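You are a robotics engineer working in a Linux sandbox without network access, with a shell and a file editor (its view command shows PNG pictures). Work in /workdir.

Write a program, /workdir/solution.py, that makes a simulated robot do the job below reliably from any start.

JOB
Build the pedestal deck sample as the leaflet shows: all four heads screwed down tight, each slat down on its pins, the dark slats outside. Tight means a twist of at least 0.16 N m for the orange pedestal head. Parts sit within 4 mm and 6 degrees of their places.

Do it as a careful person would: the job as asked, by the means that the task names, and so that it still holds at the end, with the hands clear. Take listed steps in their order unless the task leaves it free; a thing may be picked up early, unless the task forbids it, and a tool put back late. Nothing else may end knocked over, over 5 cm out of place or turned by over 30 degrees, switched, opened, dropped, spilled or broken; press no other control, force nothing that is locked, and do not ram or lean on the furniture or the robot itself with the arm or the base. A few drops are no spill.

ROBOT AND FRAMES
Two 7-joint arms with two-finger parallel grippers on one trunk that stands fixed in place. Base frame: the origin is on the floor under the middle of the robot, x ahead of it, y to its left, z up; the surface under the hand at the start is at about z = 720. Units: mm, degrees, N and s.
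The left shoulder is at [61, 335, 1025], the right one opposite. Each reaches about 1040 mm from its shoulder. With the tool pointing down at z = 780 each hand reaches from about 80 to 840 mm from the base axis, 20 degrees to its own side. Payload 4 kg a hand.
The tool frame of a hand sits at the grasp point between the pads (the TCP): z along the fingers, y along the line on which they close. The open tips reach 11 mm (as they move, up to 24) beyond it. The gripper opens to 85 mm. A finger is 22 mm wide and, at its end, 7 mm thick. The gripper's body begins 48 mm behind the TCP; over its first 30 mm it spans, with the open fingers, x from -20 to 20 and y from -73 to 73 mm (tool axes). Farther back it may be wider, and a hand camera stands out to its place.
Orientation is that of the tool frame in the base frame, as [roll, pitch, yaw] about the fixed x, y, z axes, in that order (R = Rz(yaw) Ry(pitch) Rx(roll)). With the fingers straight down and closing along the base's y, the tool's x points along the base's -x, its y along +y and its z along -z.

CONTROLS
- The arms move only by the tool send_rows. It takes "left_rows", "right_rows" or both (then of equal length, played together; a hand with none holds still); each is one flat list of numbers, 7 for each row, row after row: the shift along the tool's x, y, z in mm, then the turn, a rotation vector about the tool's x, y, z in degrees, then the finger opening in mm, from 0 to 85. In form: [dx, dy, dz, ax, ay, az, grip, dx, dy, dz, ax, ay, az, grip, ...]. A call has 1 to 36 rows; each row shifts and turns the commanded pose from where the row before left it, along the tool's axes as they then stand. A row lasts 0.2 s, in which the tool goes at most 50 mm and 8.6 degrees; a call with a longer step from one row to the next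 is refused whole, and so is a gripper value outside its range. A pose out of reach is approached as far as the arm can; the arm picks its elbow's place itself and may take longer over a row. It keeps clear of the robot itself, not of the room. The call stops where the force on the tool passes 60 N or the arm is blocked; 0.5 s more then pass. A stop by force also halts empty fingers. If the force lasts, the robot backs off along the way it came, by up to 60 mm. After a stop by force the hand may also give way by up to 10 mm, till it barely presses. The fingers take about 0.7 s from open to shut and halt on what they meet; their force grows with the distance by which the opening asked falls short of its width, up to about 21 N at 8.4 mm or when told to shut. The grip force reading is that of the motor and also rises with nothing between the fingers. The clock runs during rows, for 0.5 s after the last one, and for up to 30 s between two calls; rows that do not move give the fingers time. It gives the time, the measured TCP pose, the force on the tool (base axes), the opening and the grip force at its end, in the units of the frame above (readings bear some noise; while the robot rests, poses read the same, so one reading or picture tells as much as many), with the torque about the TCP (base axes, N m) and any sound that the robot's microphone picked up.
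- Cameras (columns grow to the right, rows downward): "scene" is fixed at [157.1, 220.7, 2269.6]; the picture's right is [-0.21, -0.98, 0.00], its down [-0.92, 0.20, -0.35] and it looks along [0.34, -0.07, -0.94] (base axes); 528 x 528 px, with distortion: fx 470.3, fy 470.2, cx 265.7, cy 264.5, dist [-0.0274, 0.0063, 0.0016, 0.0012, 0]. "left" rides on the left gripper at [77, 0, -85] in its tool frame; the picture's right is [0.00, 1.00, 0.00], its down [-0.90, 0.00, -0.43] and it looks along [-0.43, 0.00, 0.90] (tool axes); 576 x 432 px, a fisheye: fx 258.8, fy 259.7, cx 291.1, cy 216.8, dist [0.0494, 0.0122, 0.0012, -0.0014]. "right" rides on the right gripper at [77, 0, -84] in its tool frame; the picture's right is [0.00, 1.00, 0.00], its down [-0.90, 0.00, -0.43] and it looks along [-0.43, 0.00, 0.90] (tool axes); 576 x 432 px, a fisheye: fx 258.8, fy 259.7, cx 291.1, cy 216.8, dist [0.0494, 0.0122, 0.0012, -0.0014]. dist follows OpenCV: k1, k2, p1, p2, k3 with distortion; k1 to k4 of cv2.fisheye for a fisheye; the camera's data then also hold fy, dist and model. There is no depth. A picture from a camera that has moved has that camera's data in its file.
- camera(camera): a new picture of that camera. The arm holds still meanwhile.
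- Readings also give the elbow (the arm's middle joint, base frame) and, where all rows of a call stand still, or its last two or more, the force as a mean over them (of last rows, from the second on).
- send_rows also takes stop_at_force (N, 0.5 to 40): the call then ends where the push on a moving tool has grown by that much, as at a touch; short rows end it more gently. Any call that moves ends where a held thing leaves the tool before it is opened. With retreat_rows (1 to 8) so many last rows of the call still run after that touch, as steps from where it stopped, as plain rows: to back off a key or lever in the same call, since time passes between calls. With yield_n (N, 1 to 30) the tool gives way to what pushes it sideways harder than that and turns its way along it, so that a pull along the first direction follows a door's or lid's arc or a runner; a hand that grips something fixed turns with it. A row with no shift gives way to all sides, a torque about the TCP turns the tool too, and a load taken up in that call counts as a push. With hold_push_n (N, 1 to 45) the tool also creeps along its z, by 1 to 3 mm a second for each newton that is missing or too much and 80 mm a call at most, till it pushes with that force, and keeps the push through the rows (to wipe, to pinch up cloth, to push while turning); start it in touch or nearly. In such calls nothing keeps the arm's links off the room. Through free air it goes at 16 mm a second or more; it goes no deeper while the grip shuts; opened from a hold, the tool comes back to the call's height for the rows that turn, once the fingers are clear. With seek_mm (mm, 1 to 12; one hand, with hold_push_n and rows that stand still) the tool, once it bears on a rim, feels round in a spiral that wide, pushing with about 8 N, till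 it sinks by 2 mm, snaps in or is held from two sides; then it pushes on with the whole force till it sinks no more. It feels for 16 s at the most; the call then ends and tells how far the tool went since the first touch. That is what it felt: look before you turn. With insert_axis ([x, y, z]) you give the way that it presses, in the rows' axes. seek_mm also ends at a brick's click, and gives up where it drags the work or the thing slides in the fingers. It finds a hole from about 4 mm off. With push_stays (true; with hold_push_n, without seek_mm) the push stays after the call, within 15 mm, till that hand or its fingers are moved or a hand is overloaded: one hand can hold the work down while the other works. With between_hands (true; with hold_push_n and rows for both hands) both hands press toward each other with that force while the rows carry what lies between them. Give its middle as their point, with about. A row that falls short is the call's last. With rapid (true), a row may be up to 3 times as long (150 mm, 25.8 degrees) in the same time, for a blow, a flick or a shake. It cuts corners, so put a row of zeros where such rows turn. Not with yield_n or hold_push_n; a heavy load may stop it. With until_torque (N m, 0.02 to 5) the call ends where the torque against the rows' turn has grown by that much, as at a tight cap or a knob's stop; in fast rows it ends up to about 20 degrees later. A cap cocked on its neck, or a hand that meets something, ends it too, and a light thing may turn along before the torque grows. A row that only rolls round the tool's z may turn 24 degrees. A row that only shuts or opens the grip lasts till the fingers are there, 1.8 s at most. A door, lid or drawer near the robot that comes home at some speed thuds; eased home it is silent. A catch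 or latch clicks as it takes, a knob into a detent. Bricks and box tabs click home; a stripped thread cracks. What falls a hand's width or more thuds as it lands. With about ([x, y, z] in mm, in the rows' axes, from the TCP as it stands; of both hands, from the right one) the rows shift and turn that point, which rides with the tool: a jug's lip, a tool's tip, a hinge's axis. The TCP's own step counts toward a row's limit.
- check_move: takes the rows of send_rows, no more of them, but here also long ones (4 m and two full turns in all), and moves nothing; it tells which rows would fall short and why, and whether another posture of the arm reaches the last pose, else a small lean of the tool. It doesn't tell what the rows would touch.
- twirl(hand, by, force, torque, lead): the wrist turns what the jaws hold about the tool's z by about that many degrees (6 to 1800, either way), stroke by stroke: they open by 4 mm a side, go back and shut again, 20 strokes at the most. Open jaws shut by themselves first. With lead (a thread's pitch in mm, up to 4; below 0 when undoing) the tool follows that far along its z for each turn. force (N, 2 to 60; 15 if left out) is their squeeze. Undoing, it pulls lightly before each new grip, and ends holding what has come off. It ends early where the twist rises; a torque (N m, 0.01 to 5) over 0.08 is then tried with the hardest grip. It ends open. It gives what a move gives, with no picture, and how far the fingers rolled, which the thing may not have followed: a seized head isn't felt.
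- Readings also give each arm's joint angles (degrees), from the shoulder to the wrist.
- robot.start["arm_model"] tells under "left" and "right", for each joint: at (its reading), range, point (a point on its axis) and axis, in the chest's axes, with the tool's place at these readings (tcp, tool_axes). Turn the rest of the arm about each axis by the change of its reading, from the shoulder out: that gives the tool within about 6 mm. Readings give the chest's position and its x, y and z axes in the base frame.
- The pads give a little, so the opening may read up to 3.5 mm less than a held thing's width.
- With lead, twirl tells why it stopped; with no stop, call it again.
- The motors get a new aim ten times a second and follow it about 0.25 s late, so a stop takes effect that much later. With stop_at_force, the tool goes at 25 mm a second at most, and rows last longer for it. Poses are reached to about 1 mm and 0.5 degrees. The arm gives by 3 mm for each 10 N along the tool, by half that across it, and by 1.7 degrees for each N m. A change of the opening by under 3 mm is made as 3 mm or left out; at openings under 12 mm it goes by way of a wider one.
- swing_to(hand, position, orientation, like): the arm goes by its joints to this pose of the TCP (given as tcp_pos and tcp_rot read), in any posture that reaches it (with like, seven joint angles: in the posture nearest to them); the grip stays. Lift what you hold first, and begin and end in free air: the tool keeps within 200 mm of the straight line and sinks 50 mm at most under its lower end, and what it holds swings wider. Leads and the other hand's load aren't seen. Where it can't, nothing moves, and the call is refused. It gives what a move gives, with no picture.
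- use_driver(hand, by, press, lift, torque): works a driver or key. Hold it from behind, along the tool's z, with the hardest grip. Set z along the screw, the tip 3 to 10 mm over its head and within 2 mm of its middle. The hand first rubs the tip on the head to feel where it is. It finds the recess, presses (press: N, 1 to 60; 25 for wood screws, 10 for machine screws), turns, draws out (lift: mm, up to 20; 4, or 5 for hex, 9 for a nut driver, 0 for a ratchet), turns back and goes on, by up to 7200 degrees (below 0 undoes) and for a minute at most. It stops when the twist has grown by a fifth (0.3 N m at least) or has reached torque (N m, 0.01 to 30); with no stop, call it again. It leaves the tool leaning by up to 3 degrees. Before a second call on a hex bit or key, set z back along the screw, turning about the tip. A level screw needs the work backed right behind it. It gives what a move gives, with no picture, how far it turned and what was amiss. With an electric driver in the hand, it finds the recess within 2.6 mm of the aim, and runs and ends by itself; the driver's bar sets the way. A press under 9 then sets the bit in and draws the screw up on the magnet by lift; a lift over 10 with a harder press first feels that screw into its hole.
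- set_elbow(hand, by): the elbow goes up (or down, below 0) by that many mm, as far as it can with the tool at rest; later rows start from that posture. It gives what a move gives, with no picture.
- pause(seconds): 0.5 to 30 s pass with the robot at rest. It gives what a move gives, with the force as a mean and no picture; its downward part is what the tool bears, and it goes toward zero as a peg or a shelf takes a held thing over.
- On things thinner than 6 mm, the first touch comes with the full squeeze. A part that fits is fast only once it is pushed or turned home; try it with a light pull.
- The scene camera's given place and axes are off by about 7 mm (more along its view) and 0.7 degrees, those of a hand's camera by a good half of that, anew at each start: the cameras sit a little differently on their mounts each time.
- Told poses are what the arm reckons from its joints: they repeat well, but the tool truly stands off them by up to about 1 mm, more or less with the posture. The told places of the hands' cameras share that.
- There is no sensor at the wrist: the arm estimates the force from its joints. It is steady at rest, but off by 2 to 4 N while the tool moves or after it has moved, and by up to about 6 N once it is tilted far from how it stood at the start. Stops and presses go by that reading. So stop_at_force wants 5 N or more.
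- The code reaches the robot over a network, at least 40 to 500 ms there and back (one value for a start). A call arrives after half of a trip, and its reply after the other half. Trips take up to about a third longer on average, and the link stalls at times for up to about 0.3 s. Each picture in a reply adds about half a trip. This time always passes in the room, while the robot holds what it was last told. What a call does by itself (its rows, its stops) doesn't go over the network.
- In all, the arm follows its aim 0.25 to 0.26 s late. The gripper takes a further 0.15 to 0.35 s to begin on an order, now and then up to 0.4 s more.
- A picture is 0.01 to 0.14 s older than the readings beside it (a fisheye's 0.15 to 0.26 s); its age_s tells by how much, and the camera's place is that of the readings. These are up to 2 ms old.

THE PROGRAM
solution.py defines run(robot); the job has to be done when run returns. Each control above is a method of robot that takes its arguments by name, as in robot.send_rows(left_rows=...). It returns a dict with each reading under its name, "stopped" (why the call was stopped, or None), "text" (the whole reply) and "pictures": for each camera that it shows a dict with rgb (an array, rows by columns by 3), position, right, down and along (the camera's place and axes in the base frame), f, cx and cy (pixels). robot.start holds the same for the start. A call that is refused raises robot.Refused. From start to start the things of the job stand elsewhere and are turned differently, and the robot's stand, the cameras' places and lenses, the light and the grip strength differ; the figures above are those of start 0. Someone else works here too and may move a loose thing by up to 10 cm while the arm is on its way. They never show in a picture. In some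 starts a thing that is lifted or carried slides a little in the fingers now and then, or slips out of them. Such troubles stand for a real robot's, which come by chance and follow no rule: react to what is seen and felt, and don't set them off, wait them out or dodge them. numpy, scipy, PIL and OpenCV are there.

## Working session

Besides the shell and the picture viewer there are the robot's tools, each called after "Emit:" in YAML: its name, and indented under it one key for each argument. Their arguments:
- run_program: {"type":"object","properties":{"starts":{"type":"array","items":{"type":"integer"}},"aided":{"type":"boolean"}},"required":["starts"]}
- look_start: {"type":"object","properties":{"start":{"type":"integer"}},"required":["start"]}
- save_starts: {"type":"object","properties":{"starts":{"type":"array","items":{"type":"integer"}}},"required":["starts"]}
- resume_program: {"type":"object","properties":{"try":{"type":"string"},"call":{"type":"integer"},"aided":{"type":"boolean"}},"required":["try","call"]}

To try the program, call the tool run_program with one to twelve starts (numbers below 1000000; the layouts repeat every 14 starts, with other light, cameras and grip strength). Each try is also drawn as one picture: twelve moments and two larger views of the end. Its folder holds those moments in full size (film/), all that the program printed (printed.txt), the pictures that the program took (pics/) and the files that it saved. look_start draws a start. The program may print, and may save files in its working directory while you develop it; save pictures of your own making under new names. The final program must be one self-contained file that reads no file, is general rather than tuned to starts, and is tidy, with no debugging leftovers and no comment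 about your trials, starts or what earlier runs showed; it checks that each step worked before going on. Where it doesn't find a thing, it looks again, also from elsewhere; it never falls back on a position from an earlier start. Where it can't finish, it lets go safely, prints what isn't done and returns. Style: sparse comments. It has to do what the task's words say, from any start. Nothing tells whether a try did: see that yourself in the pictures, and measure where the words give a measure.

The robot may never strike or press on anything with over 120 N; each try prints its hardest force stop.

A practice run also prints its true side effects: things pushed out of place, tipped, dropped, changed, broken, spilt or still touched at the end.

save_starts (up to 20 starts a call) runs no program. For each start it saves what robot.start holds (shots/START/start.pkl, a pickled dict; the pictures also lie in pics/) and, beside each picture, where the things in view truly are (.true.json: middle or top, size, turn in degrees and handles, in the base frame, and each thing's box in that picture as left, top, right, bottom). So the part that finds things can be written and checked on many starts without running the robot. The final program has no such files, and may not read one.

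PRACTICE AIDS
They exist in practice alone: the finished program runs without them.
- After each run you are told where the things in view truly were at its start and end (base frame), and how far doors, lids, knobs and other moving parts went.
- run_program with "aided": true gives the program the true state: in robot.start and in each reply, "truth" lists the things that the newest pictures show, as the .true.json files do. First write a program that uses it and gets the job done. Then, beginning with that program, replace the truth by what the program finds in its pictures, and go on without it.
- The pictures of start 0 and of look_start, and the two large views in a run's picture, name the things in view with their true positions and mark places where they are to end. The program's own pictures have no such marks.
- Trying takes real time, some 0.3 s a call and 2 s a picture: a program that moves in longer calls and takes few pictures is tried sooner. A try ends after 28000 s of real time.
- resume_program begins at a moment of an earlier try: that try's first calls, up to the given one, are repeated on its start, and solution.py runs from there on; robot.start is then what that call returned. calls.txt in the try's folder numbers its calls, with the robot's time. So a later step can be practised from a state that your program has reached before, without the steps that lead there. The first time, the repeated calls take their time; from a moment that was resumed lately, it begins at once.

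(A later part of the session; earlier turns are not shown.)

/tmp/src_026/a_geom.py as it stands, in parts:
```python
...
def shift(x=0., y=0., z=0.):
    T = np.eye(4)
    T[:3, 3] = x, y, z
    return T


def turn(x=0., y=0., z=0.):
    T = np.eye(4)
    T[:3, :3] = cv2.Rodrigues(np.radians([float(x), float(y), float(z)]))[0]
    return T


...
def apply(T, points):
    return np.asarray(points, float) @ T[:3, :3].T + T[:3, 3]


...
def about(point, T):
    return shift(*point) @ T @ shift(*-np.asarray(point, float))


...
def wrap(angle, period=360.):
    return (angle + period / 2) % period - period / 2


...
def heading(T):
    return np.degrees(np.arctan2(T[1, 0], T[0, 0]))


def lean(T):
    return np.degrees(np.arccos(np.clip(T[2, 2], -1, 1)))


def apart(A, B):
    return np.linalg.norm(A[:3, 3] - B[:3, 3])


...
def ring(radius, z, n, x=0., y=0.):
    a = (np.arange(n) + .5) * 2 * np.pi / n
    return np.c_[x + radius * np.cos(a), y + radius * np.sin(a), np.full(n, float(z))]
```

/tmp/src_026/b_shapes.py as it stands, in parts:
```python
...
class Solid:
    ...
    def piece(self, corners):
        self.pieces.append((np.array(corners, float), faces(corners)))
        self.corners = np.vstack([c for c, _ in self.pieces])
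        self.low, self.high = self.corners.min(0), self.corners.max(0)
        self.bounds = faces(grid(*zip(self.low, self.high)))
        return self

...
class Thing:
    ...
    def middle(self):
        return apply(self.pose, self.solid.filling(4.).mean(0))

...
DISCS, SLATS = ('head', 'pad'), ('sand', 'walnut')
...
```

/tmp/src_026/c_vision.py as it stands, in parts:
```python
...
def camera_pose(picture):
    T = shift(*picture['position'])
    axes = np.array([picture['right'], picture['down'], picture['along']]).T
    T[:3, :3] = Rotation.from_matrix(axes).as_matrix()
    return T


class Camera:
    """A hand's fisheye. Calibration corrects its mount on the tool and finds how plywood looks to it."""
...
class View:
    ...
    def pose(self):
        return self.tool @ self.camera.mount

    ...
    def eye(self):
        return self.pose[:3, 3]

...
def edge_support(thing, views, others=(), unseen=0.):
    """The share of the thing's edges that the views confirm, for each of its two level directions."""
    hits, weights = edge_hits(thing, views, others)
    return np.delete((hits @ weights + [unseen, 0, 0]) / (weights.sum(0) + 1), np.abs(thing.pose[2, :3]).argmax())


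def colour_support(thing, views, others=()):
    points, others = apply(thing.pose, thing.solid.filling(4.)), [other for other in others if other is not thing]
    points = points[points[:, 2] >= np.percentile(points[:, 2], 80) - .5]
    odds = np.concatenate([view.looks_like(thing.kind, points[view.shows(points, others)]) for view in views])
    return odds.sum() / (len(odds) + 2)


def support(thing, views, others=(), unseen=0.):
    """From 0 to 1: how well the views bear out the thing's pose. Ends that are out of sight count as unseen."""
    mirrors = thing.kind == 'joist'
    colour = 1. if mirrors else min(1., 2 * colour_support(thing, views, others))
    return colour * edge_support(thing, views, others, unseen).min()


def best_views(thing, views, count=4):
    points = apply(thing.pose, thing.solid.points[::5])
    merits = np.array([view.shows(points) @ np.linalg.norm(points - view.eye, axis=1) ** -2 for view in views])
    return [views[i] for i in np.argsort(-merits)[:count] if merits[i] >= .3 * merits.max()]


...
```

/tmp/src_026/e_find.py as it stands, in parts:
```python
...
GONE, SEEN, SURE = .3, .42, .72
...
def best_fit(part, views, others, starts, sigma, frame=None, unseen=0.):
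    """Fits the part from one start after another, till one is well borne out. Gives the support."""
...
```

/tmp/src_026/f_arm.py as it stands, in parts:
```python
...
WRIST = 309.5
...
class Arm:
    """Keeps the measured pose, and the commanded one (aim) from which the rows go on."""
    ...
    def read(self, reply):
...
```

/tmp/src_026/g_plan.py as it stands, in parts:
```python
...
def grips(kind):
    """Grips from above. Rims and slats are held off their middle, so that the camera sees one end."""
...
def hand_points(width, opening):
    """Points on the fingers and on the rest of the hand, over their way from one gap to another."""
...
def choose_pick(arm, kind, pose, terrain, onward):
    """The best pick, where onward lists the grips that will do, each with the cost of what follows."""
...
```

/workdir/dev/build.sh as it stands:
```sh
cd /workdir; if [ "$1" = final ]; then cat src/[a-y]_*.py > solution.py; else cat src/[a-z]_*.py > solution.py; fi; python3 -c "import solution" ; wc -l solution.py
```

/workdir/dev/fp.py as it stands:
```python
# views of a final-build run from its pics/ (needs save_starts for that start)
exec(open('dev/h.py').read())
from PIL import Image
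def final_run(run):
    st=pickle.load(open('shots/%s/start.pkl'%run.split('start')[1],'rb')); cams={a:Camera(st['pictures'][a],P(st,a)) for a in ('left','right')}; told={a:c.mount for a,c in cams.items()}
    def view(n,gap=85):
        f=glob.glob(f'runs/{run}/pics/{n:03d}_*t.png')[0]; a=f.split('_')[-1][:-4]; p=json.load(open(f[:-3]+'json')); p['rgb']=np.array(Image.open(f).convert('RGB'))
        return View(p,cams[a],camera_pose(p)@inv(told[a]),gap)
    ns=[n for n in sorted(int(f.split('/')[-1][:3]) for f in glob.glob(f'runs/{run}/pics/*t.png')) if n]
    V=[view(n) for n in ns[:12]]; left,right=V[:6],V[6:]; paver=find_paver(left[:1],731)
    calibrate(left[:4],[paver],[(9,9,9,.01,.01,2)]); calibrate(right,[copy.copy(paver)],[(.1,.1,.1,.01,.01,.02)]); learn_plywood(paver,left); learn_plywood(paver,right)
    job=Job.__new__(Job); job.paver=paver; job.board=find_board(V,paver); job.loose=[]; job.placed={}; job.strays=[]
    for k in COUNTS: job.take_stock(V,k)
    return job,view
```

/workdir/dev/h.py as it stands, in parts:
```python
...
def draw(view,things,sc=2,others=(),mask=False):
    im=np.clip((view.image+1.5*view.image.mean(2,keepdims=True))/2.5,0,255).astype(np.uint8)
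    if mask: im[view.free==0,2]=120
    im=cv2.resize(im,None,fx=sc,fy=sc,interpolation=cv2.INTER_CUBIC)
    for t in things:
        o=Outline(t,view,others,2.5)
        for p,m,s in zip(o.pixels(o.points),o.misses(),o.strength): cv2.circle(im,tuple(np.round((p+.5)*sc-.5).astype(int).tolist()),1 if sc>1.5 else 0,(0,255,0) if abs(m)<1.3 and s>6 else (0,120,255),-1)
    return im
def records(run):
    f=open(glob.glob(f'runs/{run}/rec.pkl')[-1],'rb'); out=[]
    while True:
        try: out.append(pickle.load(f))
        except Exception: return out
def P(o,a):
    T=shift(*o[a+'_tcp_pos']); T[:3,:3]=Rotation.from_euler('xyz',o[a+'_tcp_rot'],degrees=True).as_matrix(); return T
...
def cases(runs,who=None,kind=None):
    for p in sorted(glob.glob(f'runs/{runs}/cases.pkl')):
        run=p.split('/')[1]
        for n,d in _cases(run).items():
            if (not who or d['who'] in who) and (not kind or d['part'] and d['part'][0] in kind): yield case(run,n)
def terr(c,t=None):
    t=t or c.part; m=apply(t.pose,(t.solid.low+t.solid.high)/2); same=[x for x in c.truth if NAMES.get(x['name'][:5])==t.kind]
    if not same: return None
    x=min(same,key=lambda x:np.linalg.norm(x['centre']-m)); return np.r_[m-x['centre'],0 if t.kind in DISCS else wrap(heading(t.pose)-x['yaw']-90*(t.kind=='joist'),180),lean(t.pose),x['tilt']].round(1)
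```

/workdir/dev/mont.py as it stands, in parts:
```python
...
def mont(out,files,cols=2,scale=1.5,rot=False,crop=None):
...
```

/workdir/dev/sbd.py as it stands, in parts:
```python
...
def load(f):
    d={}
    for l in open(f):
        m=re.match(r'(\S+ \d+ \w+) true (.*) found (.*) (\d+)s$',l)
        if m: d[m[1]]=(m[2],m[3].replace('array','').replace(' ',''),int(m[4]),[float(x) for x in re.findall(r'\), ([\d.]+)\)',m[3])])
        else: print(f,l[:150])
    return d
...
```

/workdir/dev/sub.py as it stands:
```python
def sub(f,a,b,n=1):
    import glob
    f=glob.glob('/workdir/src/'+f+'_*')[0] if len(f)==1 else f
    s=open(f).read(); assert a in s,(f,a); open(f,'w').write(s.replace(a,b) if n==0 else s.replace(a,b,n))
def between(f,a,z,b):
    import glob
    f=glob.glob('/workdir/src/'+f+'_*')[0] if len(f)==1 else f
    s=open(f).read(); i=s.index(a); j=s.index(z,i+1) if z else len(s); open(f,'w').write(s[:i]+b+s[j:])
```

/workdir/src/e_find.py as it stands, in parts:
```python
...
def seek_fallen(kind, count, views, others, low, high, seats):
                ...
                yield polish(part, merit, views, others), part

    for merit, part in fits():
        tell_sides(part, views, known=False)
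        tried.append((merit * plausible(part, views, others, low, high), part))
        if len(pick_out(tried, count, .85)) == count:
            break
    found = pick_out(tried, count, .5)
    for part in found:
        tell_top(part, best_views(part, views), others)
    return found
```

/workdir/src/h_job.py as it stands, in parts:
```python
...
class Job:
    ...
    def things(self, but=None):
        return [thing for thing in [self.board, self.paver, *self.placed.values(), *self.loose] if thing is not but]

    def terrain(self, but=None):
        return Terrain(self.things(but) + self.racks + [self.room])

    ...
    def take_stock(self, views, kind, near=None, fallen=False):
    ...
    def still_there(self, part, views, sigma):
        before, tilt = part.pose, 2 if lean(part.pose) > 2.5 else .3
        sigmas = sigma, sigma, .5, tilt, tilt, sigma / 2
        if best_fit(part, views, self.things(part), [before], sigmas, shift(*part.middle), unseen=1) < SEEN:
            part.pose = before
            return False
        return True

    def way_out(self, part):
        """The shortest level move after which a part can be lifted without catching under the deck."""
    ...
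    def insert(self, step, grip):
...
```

View /tmp/m.png

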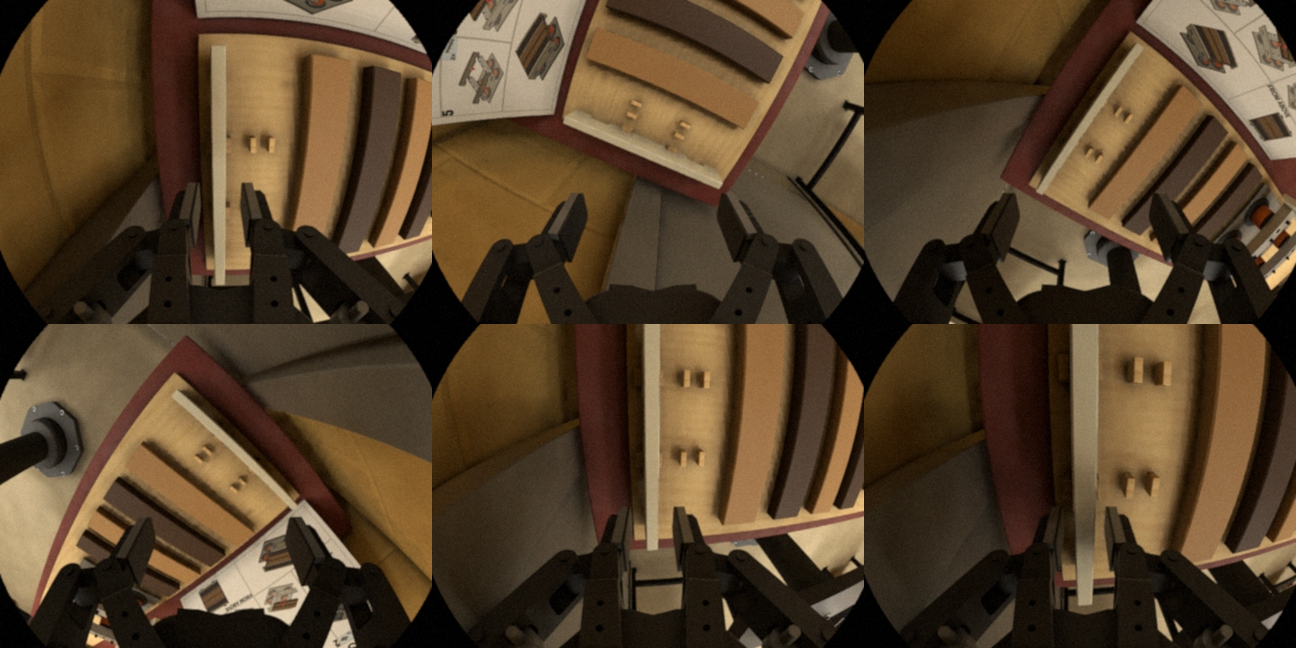

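```bash
cd /workdir; cat > solution.py <<'E'
def run(robot):
    print('\n'.join(l for l in robot.start['text'].split('\n') if not l.startswith(('right', 'chest'))))
    robot.camera(camera='left'); robot.camera(camera='scene')
E
grep -n -A8 "'room'" src/b_shapes.py | head -30
```

```text
(no output)
```

Emit:
resume_program:
  try: "026_start114"
  call: 468
  aided: true

```text
start 114: the program ran to its end; ended at 1179 s after 2 calls; force stops 0; side effects: none; picture: runs/029_start114/film.png
truly, at the start (base frame, mm): black joist pad middle [667.0, -177.0, 735.0], turned -139.0 degrees; black joist pad middle [576.0, -379.0, 735.0], turned -5.0 degrees; black joist pad middle [795.0, -166.0, 735.0], turned 42.0 degrees; black joist pad middle [807.0, -260.0, 735.0], turned -48.0 degrees; aluminum joist middle [673.0, -2.0, 750.0], turned -90.0 degrees; ivory rim board middle [668.0, 688.0, 754.0], turned 0.0 degrees; aluminum joist middle [673.0, -70.0, 750.0], turned -90.0 degrees; ivory rim board middle [668.0, 733.0, 754.0], turned 0.0 degrees; walnut deck slat middle [673.0, 378.0, 741.0], turned 0.0 degrees; sand deck slat middle [673.0, 458.0, 741.0], turned 0.0 degrees; sand deck slat middle [673.0, 618.0, 741.0], turned 0.0 degrees; walnut deck slat middle [673.0, 538.0, 741.0], turned 0.0 degrees; orange pedestal head middle [518.0, -162.0, 757.0], turned -8.0 degrees; orange pedestal head middle [526.0, -266.0, 757.0], turned -174.0 degrees; orange pedestal head middle [654.0, -260.0, 757.0], turned 78.0 degrees; orange pedestal head middle [745.0, -381.0, 757.0], turned 22.0 degrees
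truly, at the end (base frame, mm): black joist pad middle [635.0, 267.0, 790.0], turned -46.0 degrees; aluminum joist middle [687.0, 268.0, 813.0], turned -90.0 degrees; ivory rim board middle [802.0, 182.0, 818.0], turned -90.0 degrees; aluminum joist middle [688.0, 97.0, 813.0], turned -90.0 degrees; ivory rim board middle [668.0, 733.0, 754.0], turned 0.0 degrees; walnut deck slat middle [673.0, 378.0, 741.0], turned 0.0 degrees; sand deck slat middle [673.0, 458.0, 741.0], turned 0.0 degrees; sand deck slat middle [673.0, 618.0, 741.0], turned 0.0 degrees; walnut deck slat middle [673.0, 538.0, 741.0], turned 0.0 degrees; orange pedestal head middle [739.0, 268.0, 782.0], turned -7.0 degrees; orange pedestal head middle [739.0, 98.0, 782.0], turned -180.0 degrees; orange pedestal head middle [635.0, 267.0, 782.0], turned 79.0 degrees; orange pedestal head middle [635.0, 97.0, 782.0], turned 22.0 degrees; vice screw bar middle [358.0, -580.0, 926.0], turned to -0.0 degrees (shut 0.0, open 200.0); vice jaw middle [432.0, -580.0, 950.0], slid to -0.0 (shut 0.0, open 80.0); deck leaflet middle [944.0, 546.0, 853.0], turned -89.0 degrees
truly, parts that move: vice screw bar turns from 0 (shut) to 200 (open) degrees: -0 at the start, -0 to -0 on the way, -0 at the end; vice jaw slides from 0 (shut) to 80 (open) mm: -0 at the start, -0 to -0 on the way, -0 at the end
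clock: 1178.5
left_tcp_pos: [695.6, 736.3, 843.2]
left_tcp_rot: [175.4, -14.7, 0.6]
left_wrist_force: [1.4, -0.3, 0.5]
left_torque: [0.08, 0.26, 0.0]
left_finger_gap: 27.7
left_gripper_force: 0.1
left_joint angles: [-47.2, 75.2, -57.8, 26.9, 44.5, 78.3, 25.7]
left_elbow: [329.3, 632.9, 1138.0]
left joints allow a turn about the tool's z of: [150.0, -210.0]
the left forearm leant on something, up to 16 N
head pan, tilt: [11.8, 49.0]
stops so far: 1
stopped in row 36 (left hand): the arm was blocked; the commanded pose is now the measured one
```

```bash
cd /workdir; cp /tmp/solution_026.py solution.py; ls -d runs/029*; ls runs/029*/pics | tail
```

```text
runs/029_start114
526_left.json
526_left.png
527_scene.json
527_scene.png
```

```bash
cd /workdir; grep -n -B1 -A4 "room" src/b_shapes.py src/d_terrain.py | cut -c1-170 | head -50; python3 - <<'E'
import sys; sys.path.insert(0,'dev')
from mont import mont
from PIL import Image; import numpy as np,glob
a=Image.open('runs/029_start114/pics/527_scene.png').convert('RGB'); b=Image.open(sorted(glob.glob('runs/029_start114/film/*'))[-1]).convert('RGB').resize(a.size)
mont('/tmp/m.png',[np.array(a),np.array(b)],2,1.2)
E
grep -l "leant" runs/*/dbg.txt | head; python3 - <<'E'
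exec(open('dev/h.py').read())
E_=[]
for d in sorted(glob.glob('runs/0[12][1456789]_*/rec.pkl')):
    run=d.split('/')[1]
    for n,(m,k,o) in enumerate(records(run)):
        if 'left_elbow' in o: E_.append((*o['left_elbow'],*o['left_tcp_pos'],o['left_joint angles'][2],heading(P(o,'left')),int(run[:3]),int(run.split('start')[1]),n))
        for l in o.get('text','').split('\n'):
            if 'leant' in l: print(run,n,l[4:],np.round(o[l.split()[1]+'_elbow']),np.round(o[l.split()[1]+'_tcp_pos']))
np.save('/tmp/elb.npy',E_)
E
```

```text
src/b_shapes.py-196-
src/b_shapes.py:197:SHAPES = dict(board=slab(*BOARD), room=surroundings(), paver=paver_shape(), fingers=open_finger_edges(),
src/b_shapes.py-198-              head=head_shape(), pad=pad_shape(), joist=joist_shape(), rim=rim_shape(),
src/b_shapes.py-199-              sand=slab(259, 47, 19.5), walnut=slab(259.4, 47.6, 19.5),
src/b_shapes.py-200-              rack=Solid().box((-49, -31), (-14, 14), (0, 14)).box((31, 49), (-14, 14), (0, 14)),
src/b_shapes.py-201-              deck=slab(254, 260, 112))
--
src/d_terrain.py-32-    def rise(self, poses, points, margin):
src/d_terrain.py:33:        """How far each pose must go up for its points to be clear; below zero where there is room to spare."""
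src/d_terrain.py-34-        world = points @ poses[:, :3, :3].transpose(0, 2, 1) + poses[:, None, :3, 3]
src/d_terrain.py-35-        return (self.under(world, margin) - world[..., 2]).max(1)
src/d_terrain.py-36-
src/d_terrain.py-37-    def bears(self, part):
```

View /tmp/m.png

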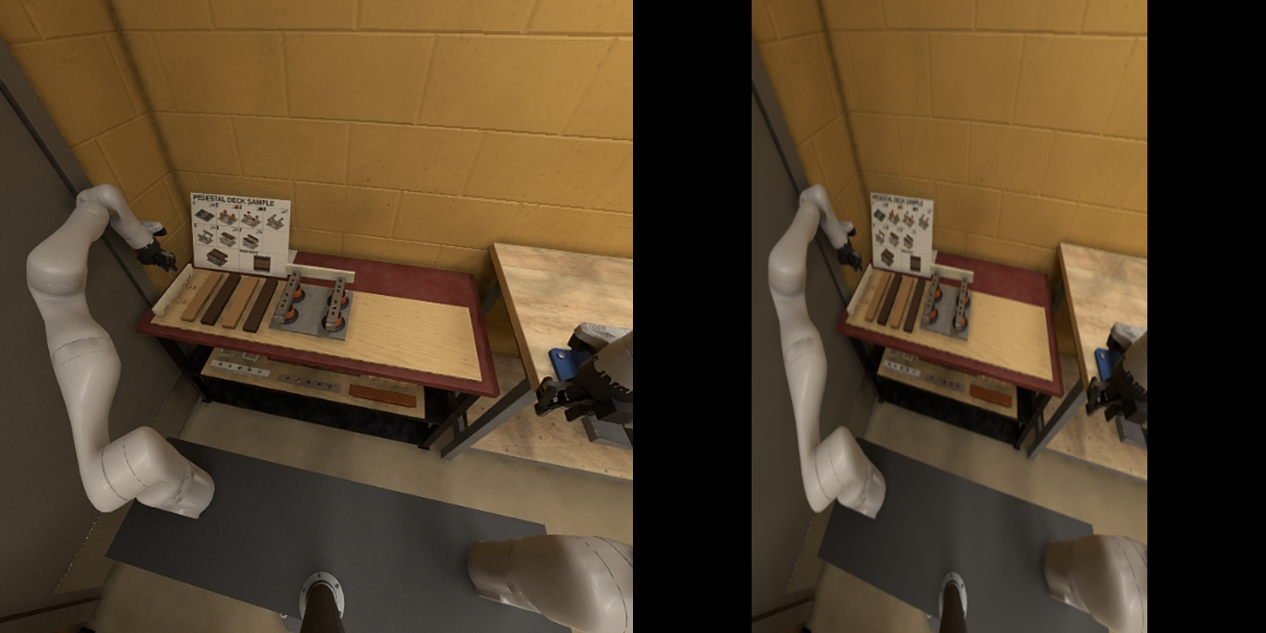

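```bash
cd /workdir; sed -n '/^def surroundings/,/^SHAPES/p' src/b_shapes.py; sed -n '/^def hand_shape/,/^def open_f/p' src/b_shapes.py; sed -n '/^def hand_points/,/^@/p' src/g_plan.py; sed -n '/^def choose(/,/^def choose_pick/p' src/g_plan.py; sed -n 5,31p src/d_terrain.py; python3 - <<'E'
exec(open('dev/h.py').read())
R=[]
for d in sorted(glob.glob('runs/0[12][1456789]_*/rec.pkl')):
    run=d.split('/')[1]
    W=[(*apply(P(o,'left'),(0,0,-WRIST)).round(),n) for n,(m,k,o) in enumerate(records(run)) if 'left_elbow' in o]
    R.append((*map(int,max(W,key=lambda w:w[1])),run[:3]+run[9:]))
R.sort(key=lambda r:-r[1]); print(R[:8], np.median([r[1] for r in R]))
E
```

```text
def surroundings():
    """Room kept free round the board: the next bench and what stands on it, the leaflet, the walls."""
    s = Solid().box((-400, 400), (-900, -640), (0, 142)).box((-330, 400), (-900, -695), (0, 335))
    s.piece([(x, y, z) for y in (165, 600) for x, z in ((172, 0), (172, 10), (322, 272), (400, 272), (400, 0))])
    return s.box((-400, 400), (648, 800), (0, 700)).box((375, 450), (-900, 800), (0, 700))


def tip(gap):
    """How far the finger tips reach beyond the TCP."""
    return float(np.interp(gap, (12, 30, 48, 54, 70, 85), (24.3, 23.3, 21., 19.9, 16.2, 11.2)))


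@functools.lru_cache(None)
def hand_shape(gap):
    """The fingers, and the rest of the gripper."""
    fingers, body, h, t = Solid(), Solid(), gap / 2, tip(gap)
    for side in (-1, 1):
        for solid, half, outline in (
                (fingers, 11, [(h, t), (h + 7.5, t), (h + 14, t - 22), (h + 14, t - 38), (h, t - 38)]),
                (body, 19.5, [(h + 1, t - 37), (h + 14, t - 37), (h + 14, t - 48), (20, -80), (5, -74)]),
                (body, 14, [(h + 8, t - 35), (h + 31, t - 40), (h + 33, t - 48), (68, -88), (40, -88)])):
            solid.piece([(x, side * y, z) for x in (-half, half) for y, z in outline])
    return fingers, body.piece(np.vstack([grid((-19, 19), (-20, 20), (-48,)), ring(40, -72, 8), ring(40, -100, 8)]))


def open_finger_edges():
    s, back, front, end = Solid().box((-1, 1), (-1, 1), (-60, -58)), -10.3, 9.1, 10.5
    for inner, outer in ((42.5, 50.7), (-42.5, -50.7)):
        s.line((back, inner, end - 32), (back, inner, end - 1), 1.5)
        s.line((back + 1, inner, end), (front - 1, inner, end), 1.5)
        s.line((front, inner * 1.02, end), (front, outer * .98, end), .4)
        s.line((front, outer, end - 1), (front, outer, end - 7), 1)
    return s


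class Thing:
    def __init__(self, kind, pose):
        self.kind, self.solid, self.pose = kind, SHAPES[kind], pose

    @property
    def middle(self):
        return apply(self.pose, self.solid.filling(4.).mean(0))

    def skin(self, step):
        return apply(self.pose, self.solid.skin(step))

    def distance(self, points):
        return self.solid.distance(apply(inv(self.pose), points))


SHAPES = dict(board=slab(*BOARD), room=surroundings(), paver=paver_shape(), fingers=open_finger_edges(),
def hand_shape(gap):
    """The fingers, and the rest of the gripper."""
    fingers, body, h, t = Solid(), Solid(), gap / 2, tip(gap)
    for side in (-1, 1):
        for solid, half, outline in (
                (fingers, 11, [(h, t), (h + 7.5, t), (h + 14, t - 22), (h + 14, t - 38), (h, t - 38)]),
                (body, 19.5, [(h + 1, t - 37), (h + 14, t - 37), (h + 14, t - 48), (20, -80), (5, -74)]),
                (body, 14, [(h + 8, t - 35), (h + 31, t - 40), (h + 33, t - 48), (68, -88), (40, -88)])):
            solid.piece([(x, side * y, z) for x in (-half, half) for y, z in outline])
    return fingers, body.piece(np.vstack([grid((-19, 19), (-20, 20), (-48,)), ring(40, -72, 8), ring(40, -100, 8)]))


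def open_finger_edges():
def hand_points(width, opening):
    """Points on the fingers and on the rest of the hand, over their way from one gap to another."""
    shapes = [hand_shape(gap) for gap in sorted({width, (width + opening) // 2, opening})]
    fingers = np.vstack([shape[0].skin(4.) for shape in shapes])
    mounts = Solid().box((55, 100), (-20, 20), (-125, -75)).box((-65, -40), (-25, 25), (-160, -95))
    mounts.box((0, 95), (-48, 48), (-175, -145)).piece(np.vstack([ring(42, -100, 8), ring(60, -330, 8)]))
    return fingers[fingers[:, 2] > -8], np.vstack([shapes[-1][1].skin(12.), mounts.skin(18.)])


def cheapest(options):
    return min(options, key=lambda option: option.cost, default=Choice())


@functools.lru_cache(None)
def choose(arm, pose, ways, grip, terrain, spare, slack=0.):
    """The best of these twists for an arm to have this grip on a part at this pose."""
    turns, costs = ways
    tools = pose @ turns @ grip.pose

    def unlike(other):
        return (3 - np.einsum('ij,nij->n', other[:3, :3], tools[:, :3, :3])).clip(0)

    costs = costs + grip.cost + arm.strain(tools, slack) + unlike(arm.pose) ** .25 * (.8 if arm.load else .1)
    for failed in arm.failed_picks:
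        costs += 4 * np.exp(-5 * unlike(failed) - ((tools[:, :3, 3] - failed[:3, 3]) ** 2).sum(1) / 600)
    able = np.isfinite(costs)
    if not able.any():
        return Choice()
    tools, (fingers, body) = tools[able], hand_points(grip.width, grip.opening)
    rise = np.maximum(terrain.rise(tools, fingers, 1) + .7, terrain.rise(tools, body, 9) + 5).clip(min=0)
    tight = terrain.rise(tools, fingers, 5) > rise + 2
    costs = np.where(rise <= spare, costs[able] + 2 * (rise / spare) ** 2 + tight, np.inf)
    best = costs.argmin()
    return Choice(costs[best], grip, turns[able][best], rise[best])


def choose_pick(arm, kind, pose, terrain, onward):
    CORNER, SIZE = np.array([150, -800]), np.array([1050, 1850])

    def __init__(self, things):
        self.table = next(thing.pose[2, 3] for thing in things if thing.kind == 'board')
        heights = np.full(self.SIZE, self.table, np.float32)
        for thing in things:
            pose = shift(*-self.CORNER) @ thing.pose
            for corners, planes in thing.solid.pieces:
                corners, planes = apply(pose, corners), planes @ inv(pose)
                low, high = np.clip([corners.min(0)[:2], corners.max(0)[:2] + 2], 0, self.SIZE).astype(int)
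                x, y = np.ix_(*(np.arange(a, b, dtype=np.float32) for a, b in zip(low, high)))
                top = np.zeros(high - low, np.float32)
                if top.size:
                    outline = cv2.convexHull(np.round((corners[:, :2] - low)[:, ::-1] * 16).astype(np.int32))
                    cv2.fillConvexPoly(top, outline, corners[:, 2].max(), shift=4)
                    for a, b, c, d in planes[planes[:, 2] > .2].tolist():
                        np.minimum(top, -(a * x + d + b * y) / c, out=top)
                    window = heights[low[0]:high[0], low[1]:high[1]]
                    np.maximum(window, top, out=window)
        self.maps = {0: heights}

    def under(self, points, margin=0):
        if margin not in self.maps:
            self.maps[margin] = cv2.dilate(self.maps[0], np.ones((2 * margin + 1,) * 2))
        cells = np.clip(points[..., :2] - self.CORNER + .5, 0, self.SIZE - 1).astype(int)
        return self.maps[margin][cells[..., 0], cells[..., 1]]

[(552, 768, 1325, 68, '01662'), (604, 740, 976, 189, '01657'), (658, 735, 1087, 393, '01430'), (616, 735, 1144, 27, '01659'), (660, 735, 1097, 423, '01746'), (656, 734, 1088, 420, '01433'), (617, 734, 1080, 72, '01656'), (540, 733, 1016, 64, '01654')] 689.0
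```

```bash
cd /workdir; export OMP_NUM_THREADS=1 OPENBLAS_NUM_THREADS=1; python3 - <<'E' | sed -E 's/ +/ /g; s/\[ /[/g; s/ \]/]/g'
exec(open('dev/fp.py').read())
st=pickle.load(open('shots/114/start.pkl','rb')); mount=Camera(st['pictures']['left'],P(st,'left')).mount
for d in sorted(glob.glob('runs/02[26]_*')):
    W=[]
    for f in glob.glob(d+'/pics/*_left.json'):
        T=camera_pose(json.load(open(f)))
        if '000_' in f: continue
        T=T@inv(mount); W.append((*map(int,apply(T,(0,0,-WRIST)).round()),int(T[1,3]),int(f.split('/')[-1][:3])))
    print(d[14:],max(W,key=lambda w:w[1]),end='; ')
B=np.array([np.array(pickle.load(open(f,'rb'))['board'])[:2,3] for f in glob.glob('runs/0[12][14567]_*/snap00.pkl')]); print('\nboard y',B[:,1].min(),np.median(B[:,1]),B[:,1].max())
job,view=final_run('026_start114'); rim=max((p for p in job.loose if p.kind=='rim'),key=lambda p:p.pose[1,3]); print(job.board.pose[:3,3],rim.pose[:3,3],lean(rim.pose))
v=view(517,27); oth=[t for t in job.things(rim) if t.kind in('board','sand','walnut')]+[Thing('rack',rim.pose)]
q=copy.copy(rim); print(best_fit(q,[v],oth,[rim.pose],(3,3,.5,.3,.3,1.5),shift(*rim.middle),unseen=1),q.pose[:3,3],edge_support(q,[v],oth,1),colour_support(q,[v],oth))
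mont('/tmp/m.png',[draw(v,[q],2,oth)],1,1,crop=(380,80,780,830))
E
```

```text
100 (654, 733, 1086, 732, 439); 101 (556, 759, 1135, 738, 444); 102 (656, 734, 1087, 733, 480); 103 (659, 734, 1086, 734, 471); 104 (656, 733, 1089, 733, 459); 107 (658, 733, 1087, 733, 427); 108 (656, 732, 1089, 734, 434); 109 (654, 733, 1085, 734, 440); 110 (655, 733, 1089, 735, 470); 111 (655, 733, 1089, 732, 446); 98 (656, 731, 1088, 732, 467); 99 (626, 731, 1068, 733, 477); 112 (656, 732, 1088, 733, 467); 113 (626, 735, 1064, 734, 486); 114 (614, 762, 1156, 739, 529); 115 (656, 730, 1089, 731, 452); 116 (658, 732, 1153, 733, 463); 117 (658, 732, 1088, 732, 461); 118 (658, 733, 1087, 733, 450); 119 (658, 733, 1087, 734, 480); 120 (658, 732, 1088, 733, 472); 121 (658, 735, 1087, 734, 461); 124 (656, 734, 1088, 734, 437); 125 (654, 732, 1088, 733, 449); Traceback (most recent call last):
  File "<stdin>", line 10, in <module>
ValueError: setting an array element with a sequence. The requested array has an inhomogeneous shape after 1 dimensions. The detected shape was (2,) + inhomogeneous part.
```

View /tmp/m.png

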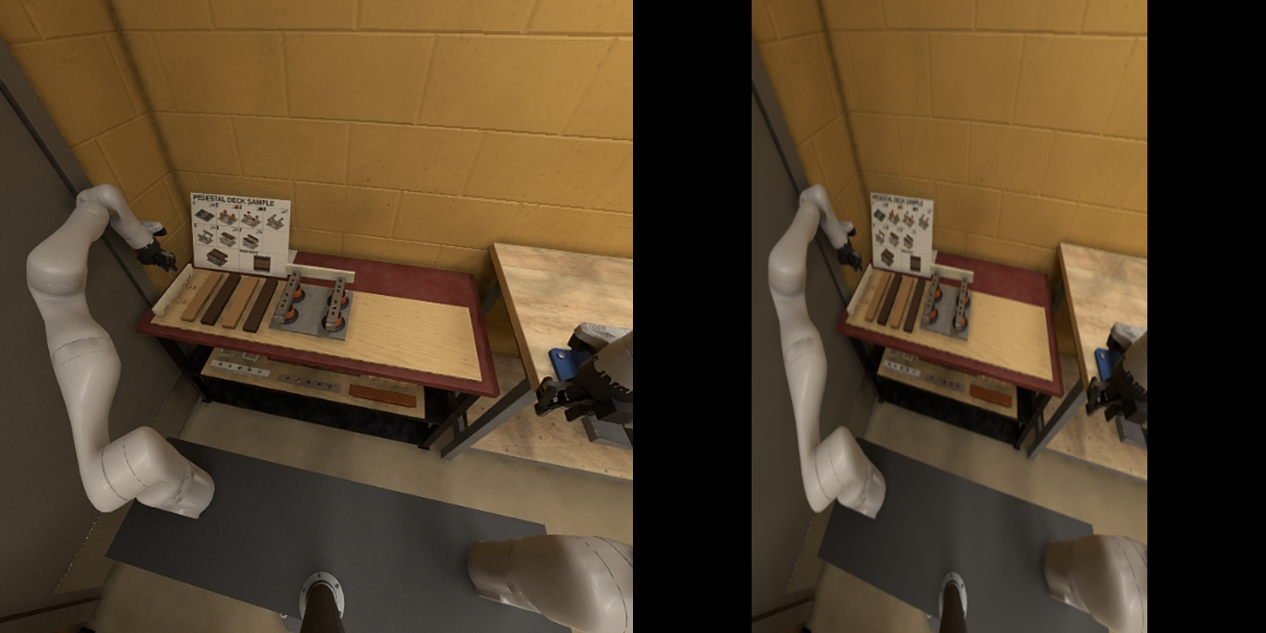

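```bash
cd /workdir; export OMP_NUM_THREADS=1 OPENBLAS_NUM_THREADS=1; python3 - <<'E' | sed -E 's/ +/ /g; s/\[ /[/g; s/ \]/]/g'
exec(open('dev/fp.py').read())
B=np.array([np.array(pickle.load(open(f,'rb'))['board'][1])[:2,3] for f in glob.glob('runs/0[12][14567]_*/snap00.pkl')]); print('board y',B[:,1].min(),np.median(B[:,1]),B[:,1].max())
job,view=final_run('026_start114'); rim=max((p for p in job.loose if p.kind=='rim'),key=lambda p:p.pose[1,3]); print(job.board.pose[:3,3],rim.pose[:3,3],lean(rim.pose))
v=view(517,27); oth=[t for t in job.things(rim) if t.kind in('board','sand','walnut')]
q=copy.copy(rim); print(best_fit(q,[v],oth,[rim.pose],(3,3,.5,.3,.3,1.5),shift(*rim.middle),unseen=1),q.pose[:3,3],edge_support(q,[v],oth,1),colour_support(q,[v],oth))
mont('/tmp/m.png',[draw(v,[q],2,oth)],1,1,crop=(380,80,780,830))
V=[view(n) for n in (519,521,523)]; job.loose=[p for p in job.loose if p.kind in SLATS]+[Thing('rim',shift(802,182,794)@turn(z=90))]; job.take_stock(V,'rim',rim.middle,True); r=job.strays[0]; print('search',r.pose[:3,3],r.pose[:3,2])
E
sed -n '/^def twists(/,/^def landing/p' src/g_plan.py | head -40
```

```text
board y 180.06218340922996 180.7857245839129 182.90289555571294
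[668.05 180.83 719.35] [663.26 733.23 730.49] 0.03033287580515451
0.14992800311463203 [663.31 733.74 730.54] [0.15 0.98] 0.9847978
search [668.75 729.9 731.16] [-0. 0.07 1.]
def twists(kind, purpose='pick'):
    """The turns of a part that do as well as none, with their costs.

    Rims and slats may lean as they enter their seats, which brings the far ones into reach.
    A disc may be set down on its edge and tips flat; a bar may be set down on any side.
    """
    (width, height), leans = SECTIONS[kind], [(np.eye(4), 0)]
    if purpose == 'seat' and kind in ('rim', *SLATS):
        leans = [(about((0, 0, 14 * (kind == 'rim')), turn(x=a)), abs(a) / 2) for a in range(-19, 20)]
    elif purpose == 'rest' and kind in DISCS:
        leans = [(about((np.sign(a) * width / 2, 0, 0), turn(y=a)), bool(a) + abs(a) / 10) for a in range(-40, 41, 10)]
        leans += [(shift(z=width / 2) @ turn(y=a) @ shift(z=-height / 2), 12) for a in (-88, 88)]
    elif purpose == 'rest':
        leans = [(shift(z=(width if a % 180 else height) / 2) @ turn(x=a) @ shift(z=-height / 2), 0)
                 for a in range(0, 360, 90)]
    yaws = range(0, 360, 15 if kind in DISCS else 180)
    return tuple(map(np.array, zip(*((turn(z=yaw) @ pose, cost) for yaw in yaws for pose, cost in leans))))


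def twists_as_held(kind, grip):
    """Ways to set a part down however it is held."""
    turns = []
    for yaw, tilt in grid(range(0, 360, 30 if kind in DISCS else 180), (0, 15, 30)):
        pose = turn(z=yaw) @ DOWN @ turn(y=tilt) @ inv(grip.pose)
        corners = apply(pose, SHAPES[kind].corners)
        turns.append(shift(*-(corners.min(0) + corners.max(0))[:2] / 2, -corners[:, 2].min()) @ pose)
    return np.array(turns), 15.


def choose(arm, pose, ways, grip, terrain, spare, slack=0.):
    """The best of these twists for an arm to have this grip on a part at this pose."""
    turns, costs = ways
    tools = pose @ turns @ grip.pose

    def unlike(other):
        return (3 - np.einsum('ij,nij->n', other[:3, :3], tools[:, :3, :3])).clip(0)

    costs = costs + grip.cost + arm.strain(tools, slack) + unlike(arm.pose) ** .25 * (.8 if arm.load else .1)
    for failed in arm.failed_picks:
        costs += 4 * np.exp(-5 * unlike(failed) - ((tools[:, :3, 3] - failed[:3, 3]) ** 2).sum(1) / 600)
```

View /tmp/m.png

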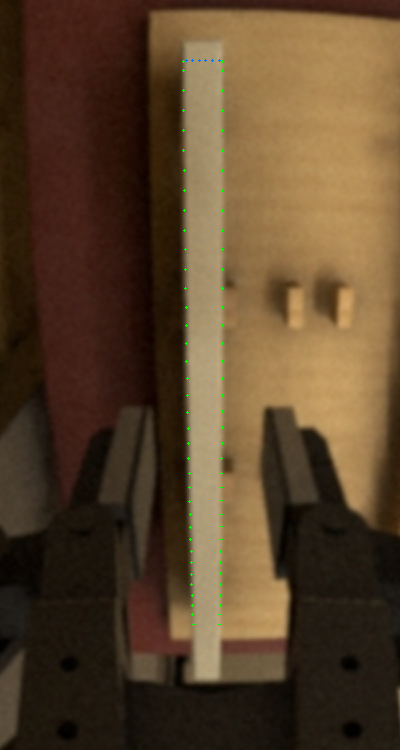

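```bash
cd /workdir; export OMP_NUM_THREADS=1 OPENBLAS_NUM_THREADS=1; ls runs/022_start101/pics | grep -E "^4[2-5].*png" | tr '\n' ' '; cat > /tmp/rim.py <<'E'
exec(open('dev/fp.py').read())
_tt=tell_top
def tell_top(p,V,o):
    print('  before',p.pose[:3,3],p.pose[:3,2],'%.2f'%support(p,V,o)); _tt(p,V,o); print('  after',p.pose[:3,3],p.pose[:3,2],'%.2f'%support(p,V,o))
for run in ('026_start114','022_start101'):
    job,view=final_run(run); rim=max((p for p in job.loose if p.kind=='rim'),key=lambda p:p.pose[1,3]); slats=[p for p in job.loose if p.kind in SLATS]
    ns=sorted(int(f.split('/')[-1][:3]) for f in glob.glob(f'runs/{run}/pics/[45]*_left.png')); ns=[n for n in ns for v in [view(n)] if v.eye[1]>580 and v.eye[2]>990]
    for i in range(0,len(ns)-2,3):
        print(run,ns[i:i+3]); job.loose=slats+[Thing('rim',shift(802,182,794)@turn(z=90))]; job.take_stock([view(n) for n in ns[i:i+3]],'rim',rim.middle,True)
E
python3 /tmp/rim.py | sed -E 's/ +/ /g; s/\[ /[/g; s/ \]/]/g'
```

```text
424_left.png 431_left.png 433_left.png 437_left.png 439_left.png 441_left.png 444_left.png 446_left.png 448_left.png 450_left.png 452_left.png 454_left.png 456_left.png 458_left.png 026_start114 [519, 521, 523]
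 before [668.75 729.91 731.16] [-0. 0.07 1.] 0.75
 after [668.75 729.9 731.16] [-0. 0.07 1.] 0.75
022_start101 [437, 439, 441]
 before [666.88 729.52 731.42] [-0. 0.07 1.] 0.77
 after [666.87 729.51 731.41] [-0. 0.07 1.] 0.77
022_start101 [446, 448, 450]
 before [666.97 730.82 731.62] [-0. 0.05 1.] 0.83
 after [666.95 730.69 731.69] [-0. 0.05 1.] 0.82
022_start101 [454, 456, 458]
 before [666.75 730.44 731.4] [0. 0.06 1.] 0.79
 after [666.75 730.44 731.45] [0. 0.06 1.] 0.79
```

```bash
cd /workdir; export OMP_NUM_THREADS=1 OPENBLAS_NUM_THREADS=1; python3 - <<'E'
exec(open('dev/sub.py').read())
sub('e',"""    for part in found:
        tell_top(part, best_views(part, views), others)
""","""    for part in found:
        tell_top(part, best_views(part, views), others)
        roll = wrap(np.degrees(np.arctan2(*part.pose[2, 1:3])), 180)
        if kind == 'rim' and abs(roll) < 7:
            part.pose = about(part.middle, turn(*-roll * part.pose[:3, 0])) @ part.pose
""")
sub('b',"""ring(60, -330, 8)]))
""","""ring(60, -330, 8)]))
    mounts.piece(np.vstack([ring(76, -290, 12), ring(76, -330, 12)]))
""") if 'ring(60, -330, 8)' in open('src/b_shapes.py').read() else sub('g',"""ring(60, -330, 8)]))
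""","""ring(60, -330, 8)]))
    mounts.piece(np.vstack([ring(76, -290, 12), ring(76, -330, 12)]))
""")
sub('h',"""        if best_fit(part, views, self.things(part), [before], sigmas, shift(*part.middle), unseen=1) < SEEN:
""","""        starts = [before @ shift(x * sigma) for x in ((0,) if part.kind in DISCS else (0, 2, -2))]
        if best_fit(part, views, self.things(part), starts, sigmas, shift(*part.middle), unseen=1) < SEEN:
""")
E
python3 /tmp/rim.py | grep after | sed -E 's/ +/ /g'; python3 - <<'E' | sed -E 's/ +/ /g'
exec(open('dev/fp.py').read())
st=pickle.load(open('shots/114/start.pkl','rb'))
class R: start=st
job,view=final_run('026_start114'); job.room=Thing('room',job.board.pose); job.racks=[Thing('rack',p.pose) for p in job.loose if p.kind=='rim']
a,rim=sorted((p for p in job.loose if p.kind=='rim'),key=lambda p:p.pose[1,3]); job.loose.remove(a)
print(job.still_there(rim,[view(517,27)],3),rim.pose[:3,3]); arm=Arm(R,'left'); print(len(hand_points(12,27)[1]))
for dy in (0,3,6,9,12,20):
    c=choose_pick(arm,'rim',shift(y=dy)@rim.pose,job.terrain(rim),[(0,g) for g in grips('rim')]); print(dy,round(c.cost,2),end='; ')
E
python3 - <<'E'
exec(open('dev/h.py').read())
job=Job.__new__(Job); n=ch=0
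for c in cases('021_start7[0-7]',['pick'],['joist','rim','sand','walnut']):
    job.board,job.paver=c.others[:2]; job.loose=c.others[2:]; job.placed={}; p=c.part; sg=3 if c.pose[2,3]-p.middle[2]>45 else 1
    q=copy.copy(p); t=2 if lean(p.pose)>2.5 else .3
    old=best_fit(q,[c.view],c.others,[p.pose],(sg,sg,.5,t,t,sg/2),shift(*p.middle),unseen=1)>=SEEN; new=job.still_there(p,[c.view],sg); n+=1
    if old!=new or (new and apart(p.pose,q.pose)>1): print(c.run,c.n,p.kind,sg,old,new,terr(c,q)[:3],terr(c,p)[:3])
print(n)
E
```

```text
 after [668.75 729.9 731.16] [-0. 0.07 1. ] 0.75
 after [666.87 729.51 731.41] [-0. 0.07 1. ] 0.77
 after [666.95 730.69 731.69] [-0. 0.05 1. ] 0.82
 after [666.75 730.44 731.45] [0. 0.06 1. ] 0.79
True [669.03 733.71 730.55]
872
0 0.56; 3 0.56; 6 0.56; 9 0.56; 12 inf; 20 inf; 021_start74 590 sand 1 True True [-0.2 -0.2 -0.7] [ 0.9 -0.2 -0.8]
021_start77 658 sand 3 True True [ 4.  -0.5 -1.2] [16.4 -0.4 -1.2]
021_start77 660 sand 1 True True [ 3.2 -0.6 -1.3] [ 1.1 -0.7 -1.3]
245
```

```bash
cd /workdir; export OMP_NUM_THREADS=1 OPENBLAS_NUM_THREADS=1; python3 - <<'E'
exec(open('dev/sub.py').read())
between('h',"    def still_there(","    def way_out(","""    def still_there(self, part, views, sigma):
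        before, middle, tilt = part.pose, shift(*part.middle), 2 if lean(part.pose) > 2.5 else .3
        sigmas = sigma, sigma, .5, tilt, tilt, sigma / 2
        for along in (0,) if part.kind in DISCS else (0, 2 * sigma, -2 * sigma):
            if best_fit(part, views, self.things(part), [before @ shift(along)], sigmas, middle, not along) >= SEEN:
                return True
        part.pose = before
        return False

""")
E
sed -i "s/job.take_stock(\[view(n) for n in ns\[i:i+3\]\],'rim',rim.middle,True)/&; print('snapped',job.strays[-1].pose[:3,3],job.strays[-1].pose[:3,2])/" /tmp/rim.py; python3 /tmp/rim.py | grep snapped | sed -E 's/ +/ /g'
python3 - <<'E' | sed -E 's/ +/ /g'
exec(open('dev/fp.py').read())
job,view=final_run('026_start114'); a,rim=sorted((p for p in job.loose if p.kind=='rim'),key=lambda p:p.pose[1,3]); job.loose.remove(a)
print(job.still_there(rim,[view(517,27)],3),rim.pose[:3,3])
E
sh dev/build.sh final; timeout 450 python3 dev/mock.py 0 1 4 13 2>&1 | tail -12 | cut -c1-200; awk 'length>120' solution.py | wc -l
```

```text
snapped [668.76 731.7 731.09] [-0. 0. 1.]
snapped [666.87 731.28 731.35] [-0. -0. 1.]
snapped [666.95 731.91 731.66] [-0. -0. 1.]
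snapped [666.75 731.92 731.4 ] [0. 0. 1.]
True [669.03 733.71 730.55]
1938 solution.py
0Traceback (most recent call last):
  File "/workdir/dev/mock.py", line 63, in <module>
    if not job.persist(functools.partial(job.do,st),16): print('FAIL',st); break
                                         ^^^^^^
AttributeError: 'Job' object has no attribute 'do'
0
```

```bash
cd /workdir; export OMP_NUM_THREADS=1 OPENBLAS_NUM_THREADS=1; sed -i 's/functools.partial(job.do,st)/job.advance/' dev/mock.py; timeout 560 python3 dev/mock.py 0 1 4 5 9 10 11 12 13 2>&1 | tail -14 | cut -c1-200
```

```text
0 Lhe15/0 Rhe0/0>(668,-143) Lhe15/0 Rhe7/0>(668,-143) Lhe15/0 Rhe14/0>(668,-143) Lhe15/0 Lpa0/1 Rpa0/1>(594,-143) Lpa7/3 Rpa0/1>(594,-143) Lpa0/1 Rpa4/3>(594,-143) Lpa0/1 Ljo0/0 Ljo7/0 Lri7/0 lean7 Lr
1 Lhe7/0 Lhe11/0 Lhe12/0 Lhe22/0 Rpa0/1>(644,-143) Lpa8/3 Rpa0/1>(644,-143) Lpa15/3 Rpa15/3>(644,-143) Lpa8/3 Rpa11/4>(644,-143) Lpa8/3 Ljo15/2 Ljo15/0 Lri15/0 lean15 Lri23/0 Lsa15/0 Lwa7/0>(700,616) 
4 Lhe15/0 Rhe0/0>(631,-71) Lhe7/0 Rhe0/0>(631,-71) Lhe0/0 Rhe15/0>(631,-71) Lhe0/0 Lpa0/1 Rpa0/1>(594,-125) Lpa0/1 Rpa0/1>(594,-125) Lpa0/1 Rpa18/0>(631,-71) Lpa0/1 Ljo7/0 Ljo0/5 Lri7/0 lean7 Lri7/0 L
5 Lhe15/0 Lhe23/0 Rhe0/0>(631,-143) Lhe8/0 Rhe14/0>(631,-143) Lhe8/0 Lpa0/1 Lpa15/3 Rpa0/1>(594,-143) Lpa0/1 Rpa0/1>(594,-143) Lpa0/1 Ljo8/0 Ljo7/0 Lri7/0 lean7 Lri7/0 Lsa0/0 Lwa0/0>(650,616) Lsa0/0 L
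9 Lhe0/0 Lhe15/0 Lhe22/0 Rhe0/0>(594,-143) Lhe7/0 Lpa15/3 Rpa0/1>(594,-143) Lpa7/3 Rpa7/3>(594,-143) Lpa0/1 Rpa6/5>(594,-143) Lpa0/1 Ljo8/0 Ljo22/0 Lri15/0 lean6 Lri8/0 Lwa8/0>(594,-107) Lsa0/0 Lsa0/0
10 Lhe0/0 Lhe15/0 Rhe0/0>(594,-143) Lhe7/0 Rhe7/0>(594,-143) Lhe7/0 Lpa8/3 Rpa0/1>(594,-143) Lpa7/3 Rpa0/1>(594,-143) Lpa0/1 Rpa11/5>(594,-143) Lpa0/1 Ljo0/0 Ljo7/0 Lri7/0 lean7 Lri7/0 Lwa7/0>(594,-10
11 Lhe0/0 Lhe15/0 Lhe23/0 Rhe7/0>(594,-143) Lhe7/0 Rpa0/1>(594,-143) Lpa0/1 Rpa0/1>(594,-143) Lpa7/3 Rpa7/3>(594,-143) Lpa0/1 Rpa10/0>(594,-143) Lpa0/1 Ljo0/0 Ljo8/0 Lri8/0 lean7 Lri7/0 Lwa7/0>(594,-1
12 Lhe0/0 Lhe8/0 Lhe23/0 Lhe22/0 Rpa0/1>(594,-143) Lpa0/1 Rpa0/1>(594,-143) Lpa7/3 Rpa7/2>(594,-143) Lpa0/1 Rpa21/1>(594,-143) Lpa0/1 Ljo8/0 Ljo25/0 Lri8/0 lean7 Lri7/0 Lwa7/0>(594,-107) Lsa0/0 Lsa0/0
13 Lhe0/0 Lhe8/0 Rhe0/0>(594,-143) Lhe7/0 Rhe15/0>(594,-143) Lhe7/0 Lpa0/1 Lpa23/3 Rpa16/2>(594,-143) Lpa0/1 Rpa32/1 lean20>(595,-144) Lpa0/1 Ljo7/0 Ljo7/0 Lri7/0 lean7 Lwa15/0>(594,-107) Lri7/0 Lsa0/
```

```bash
cd /workdir; sh dev/build.sh final; cp solution.py /tmp/solution_030.py; rm -rf /tmp/src_030; cp -r src /tmp/src_030; grep -cE "open\(|pickle|truth|dbg" solution.py; diff /tmp/solution_026.py solution.py | grep -c '^[<>]'
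```

```text
1938 solution.py
0
18
```

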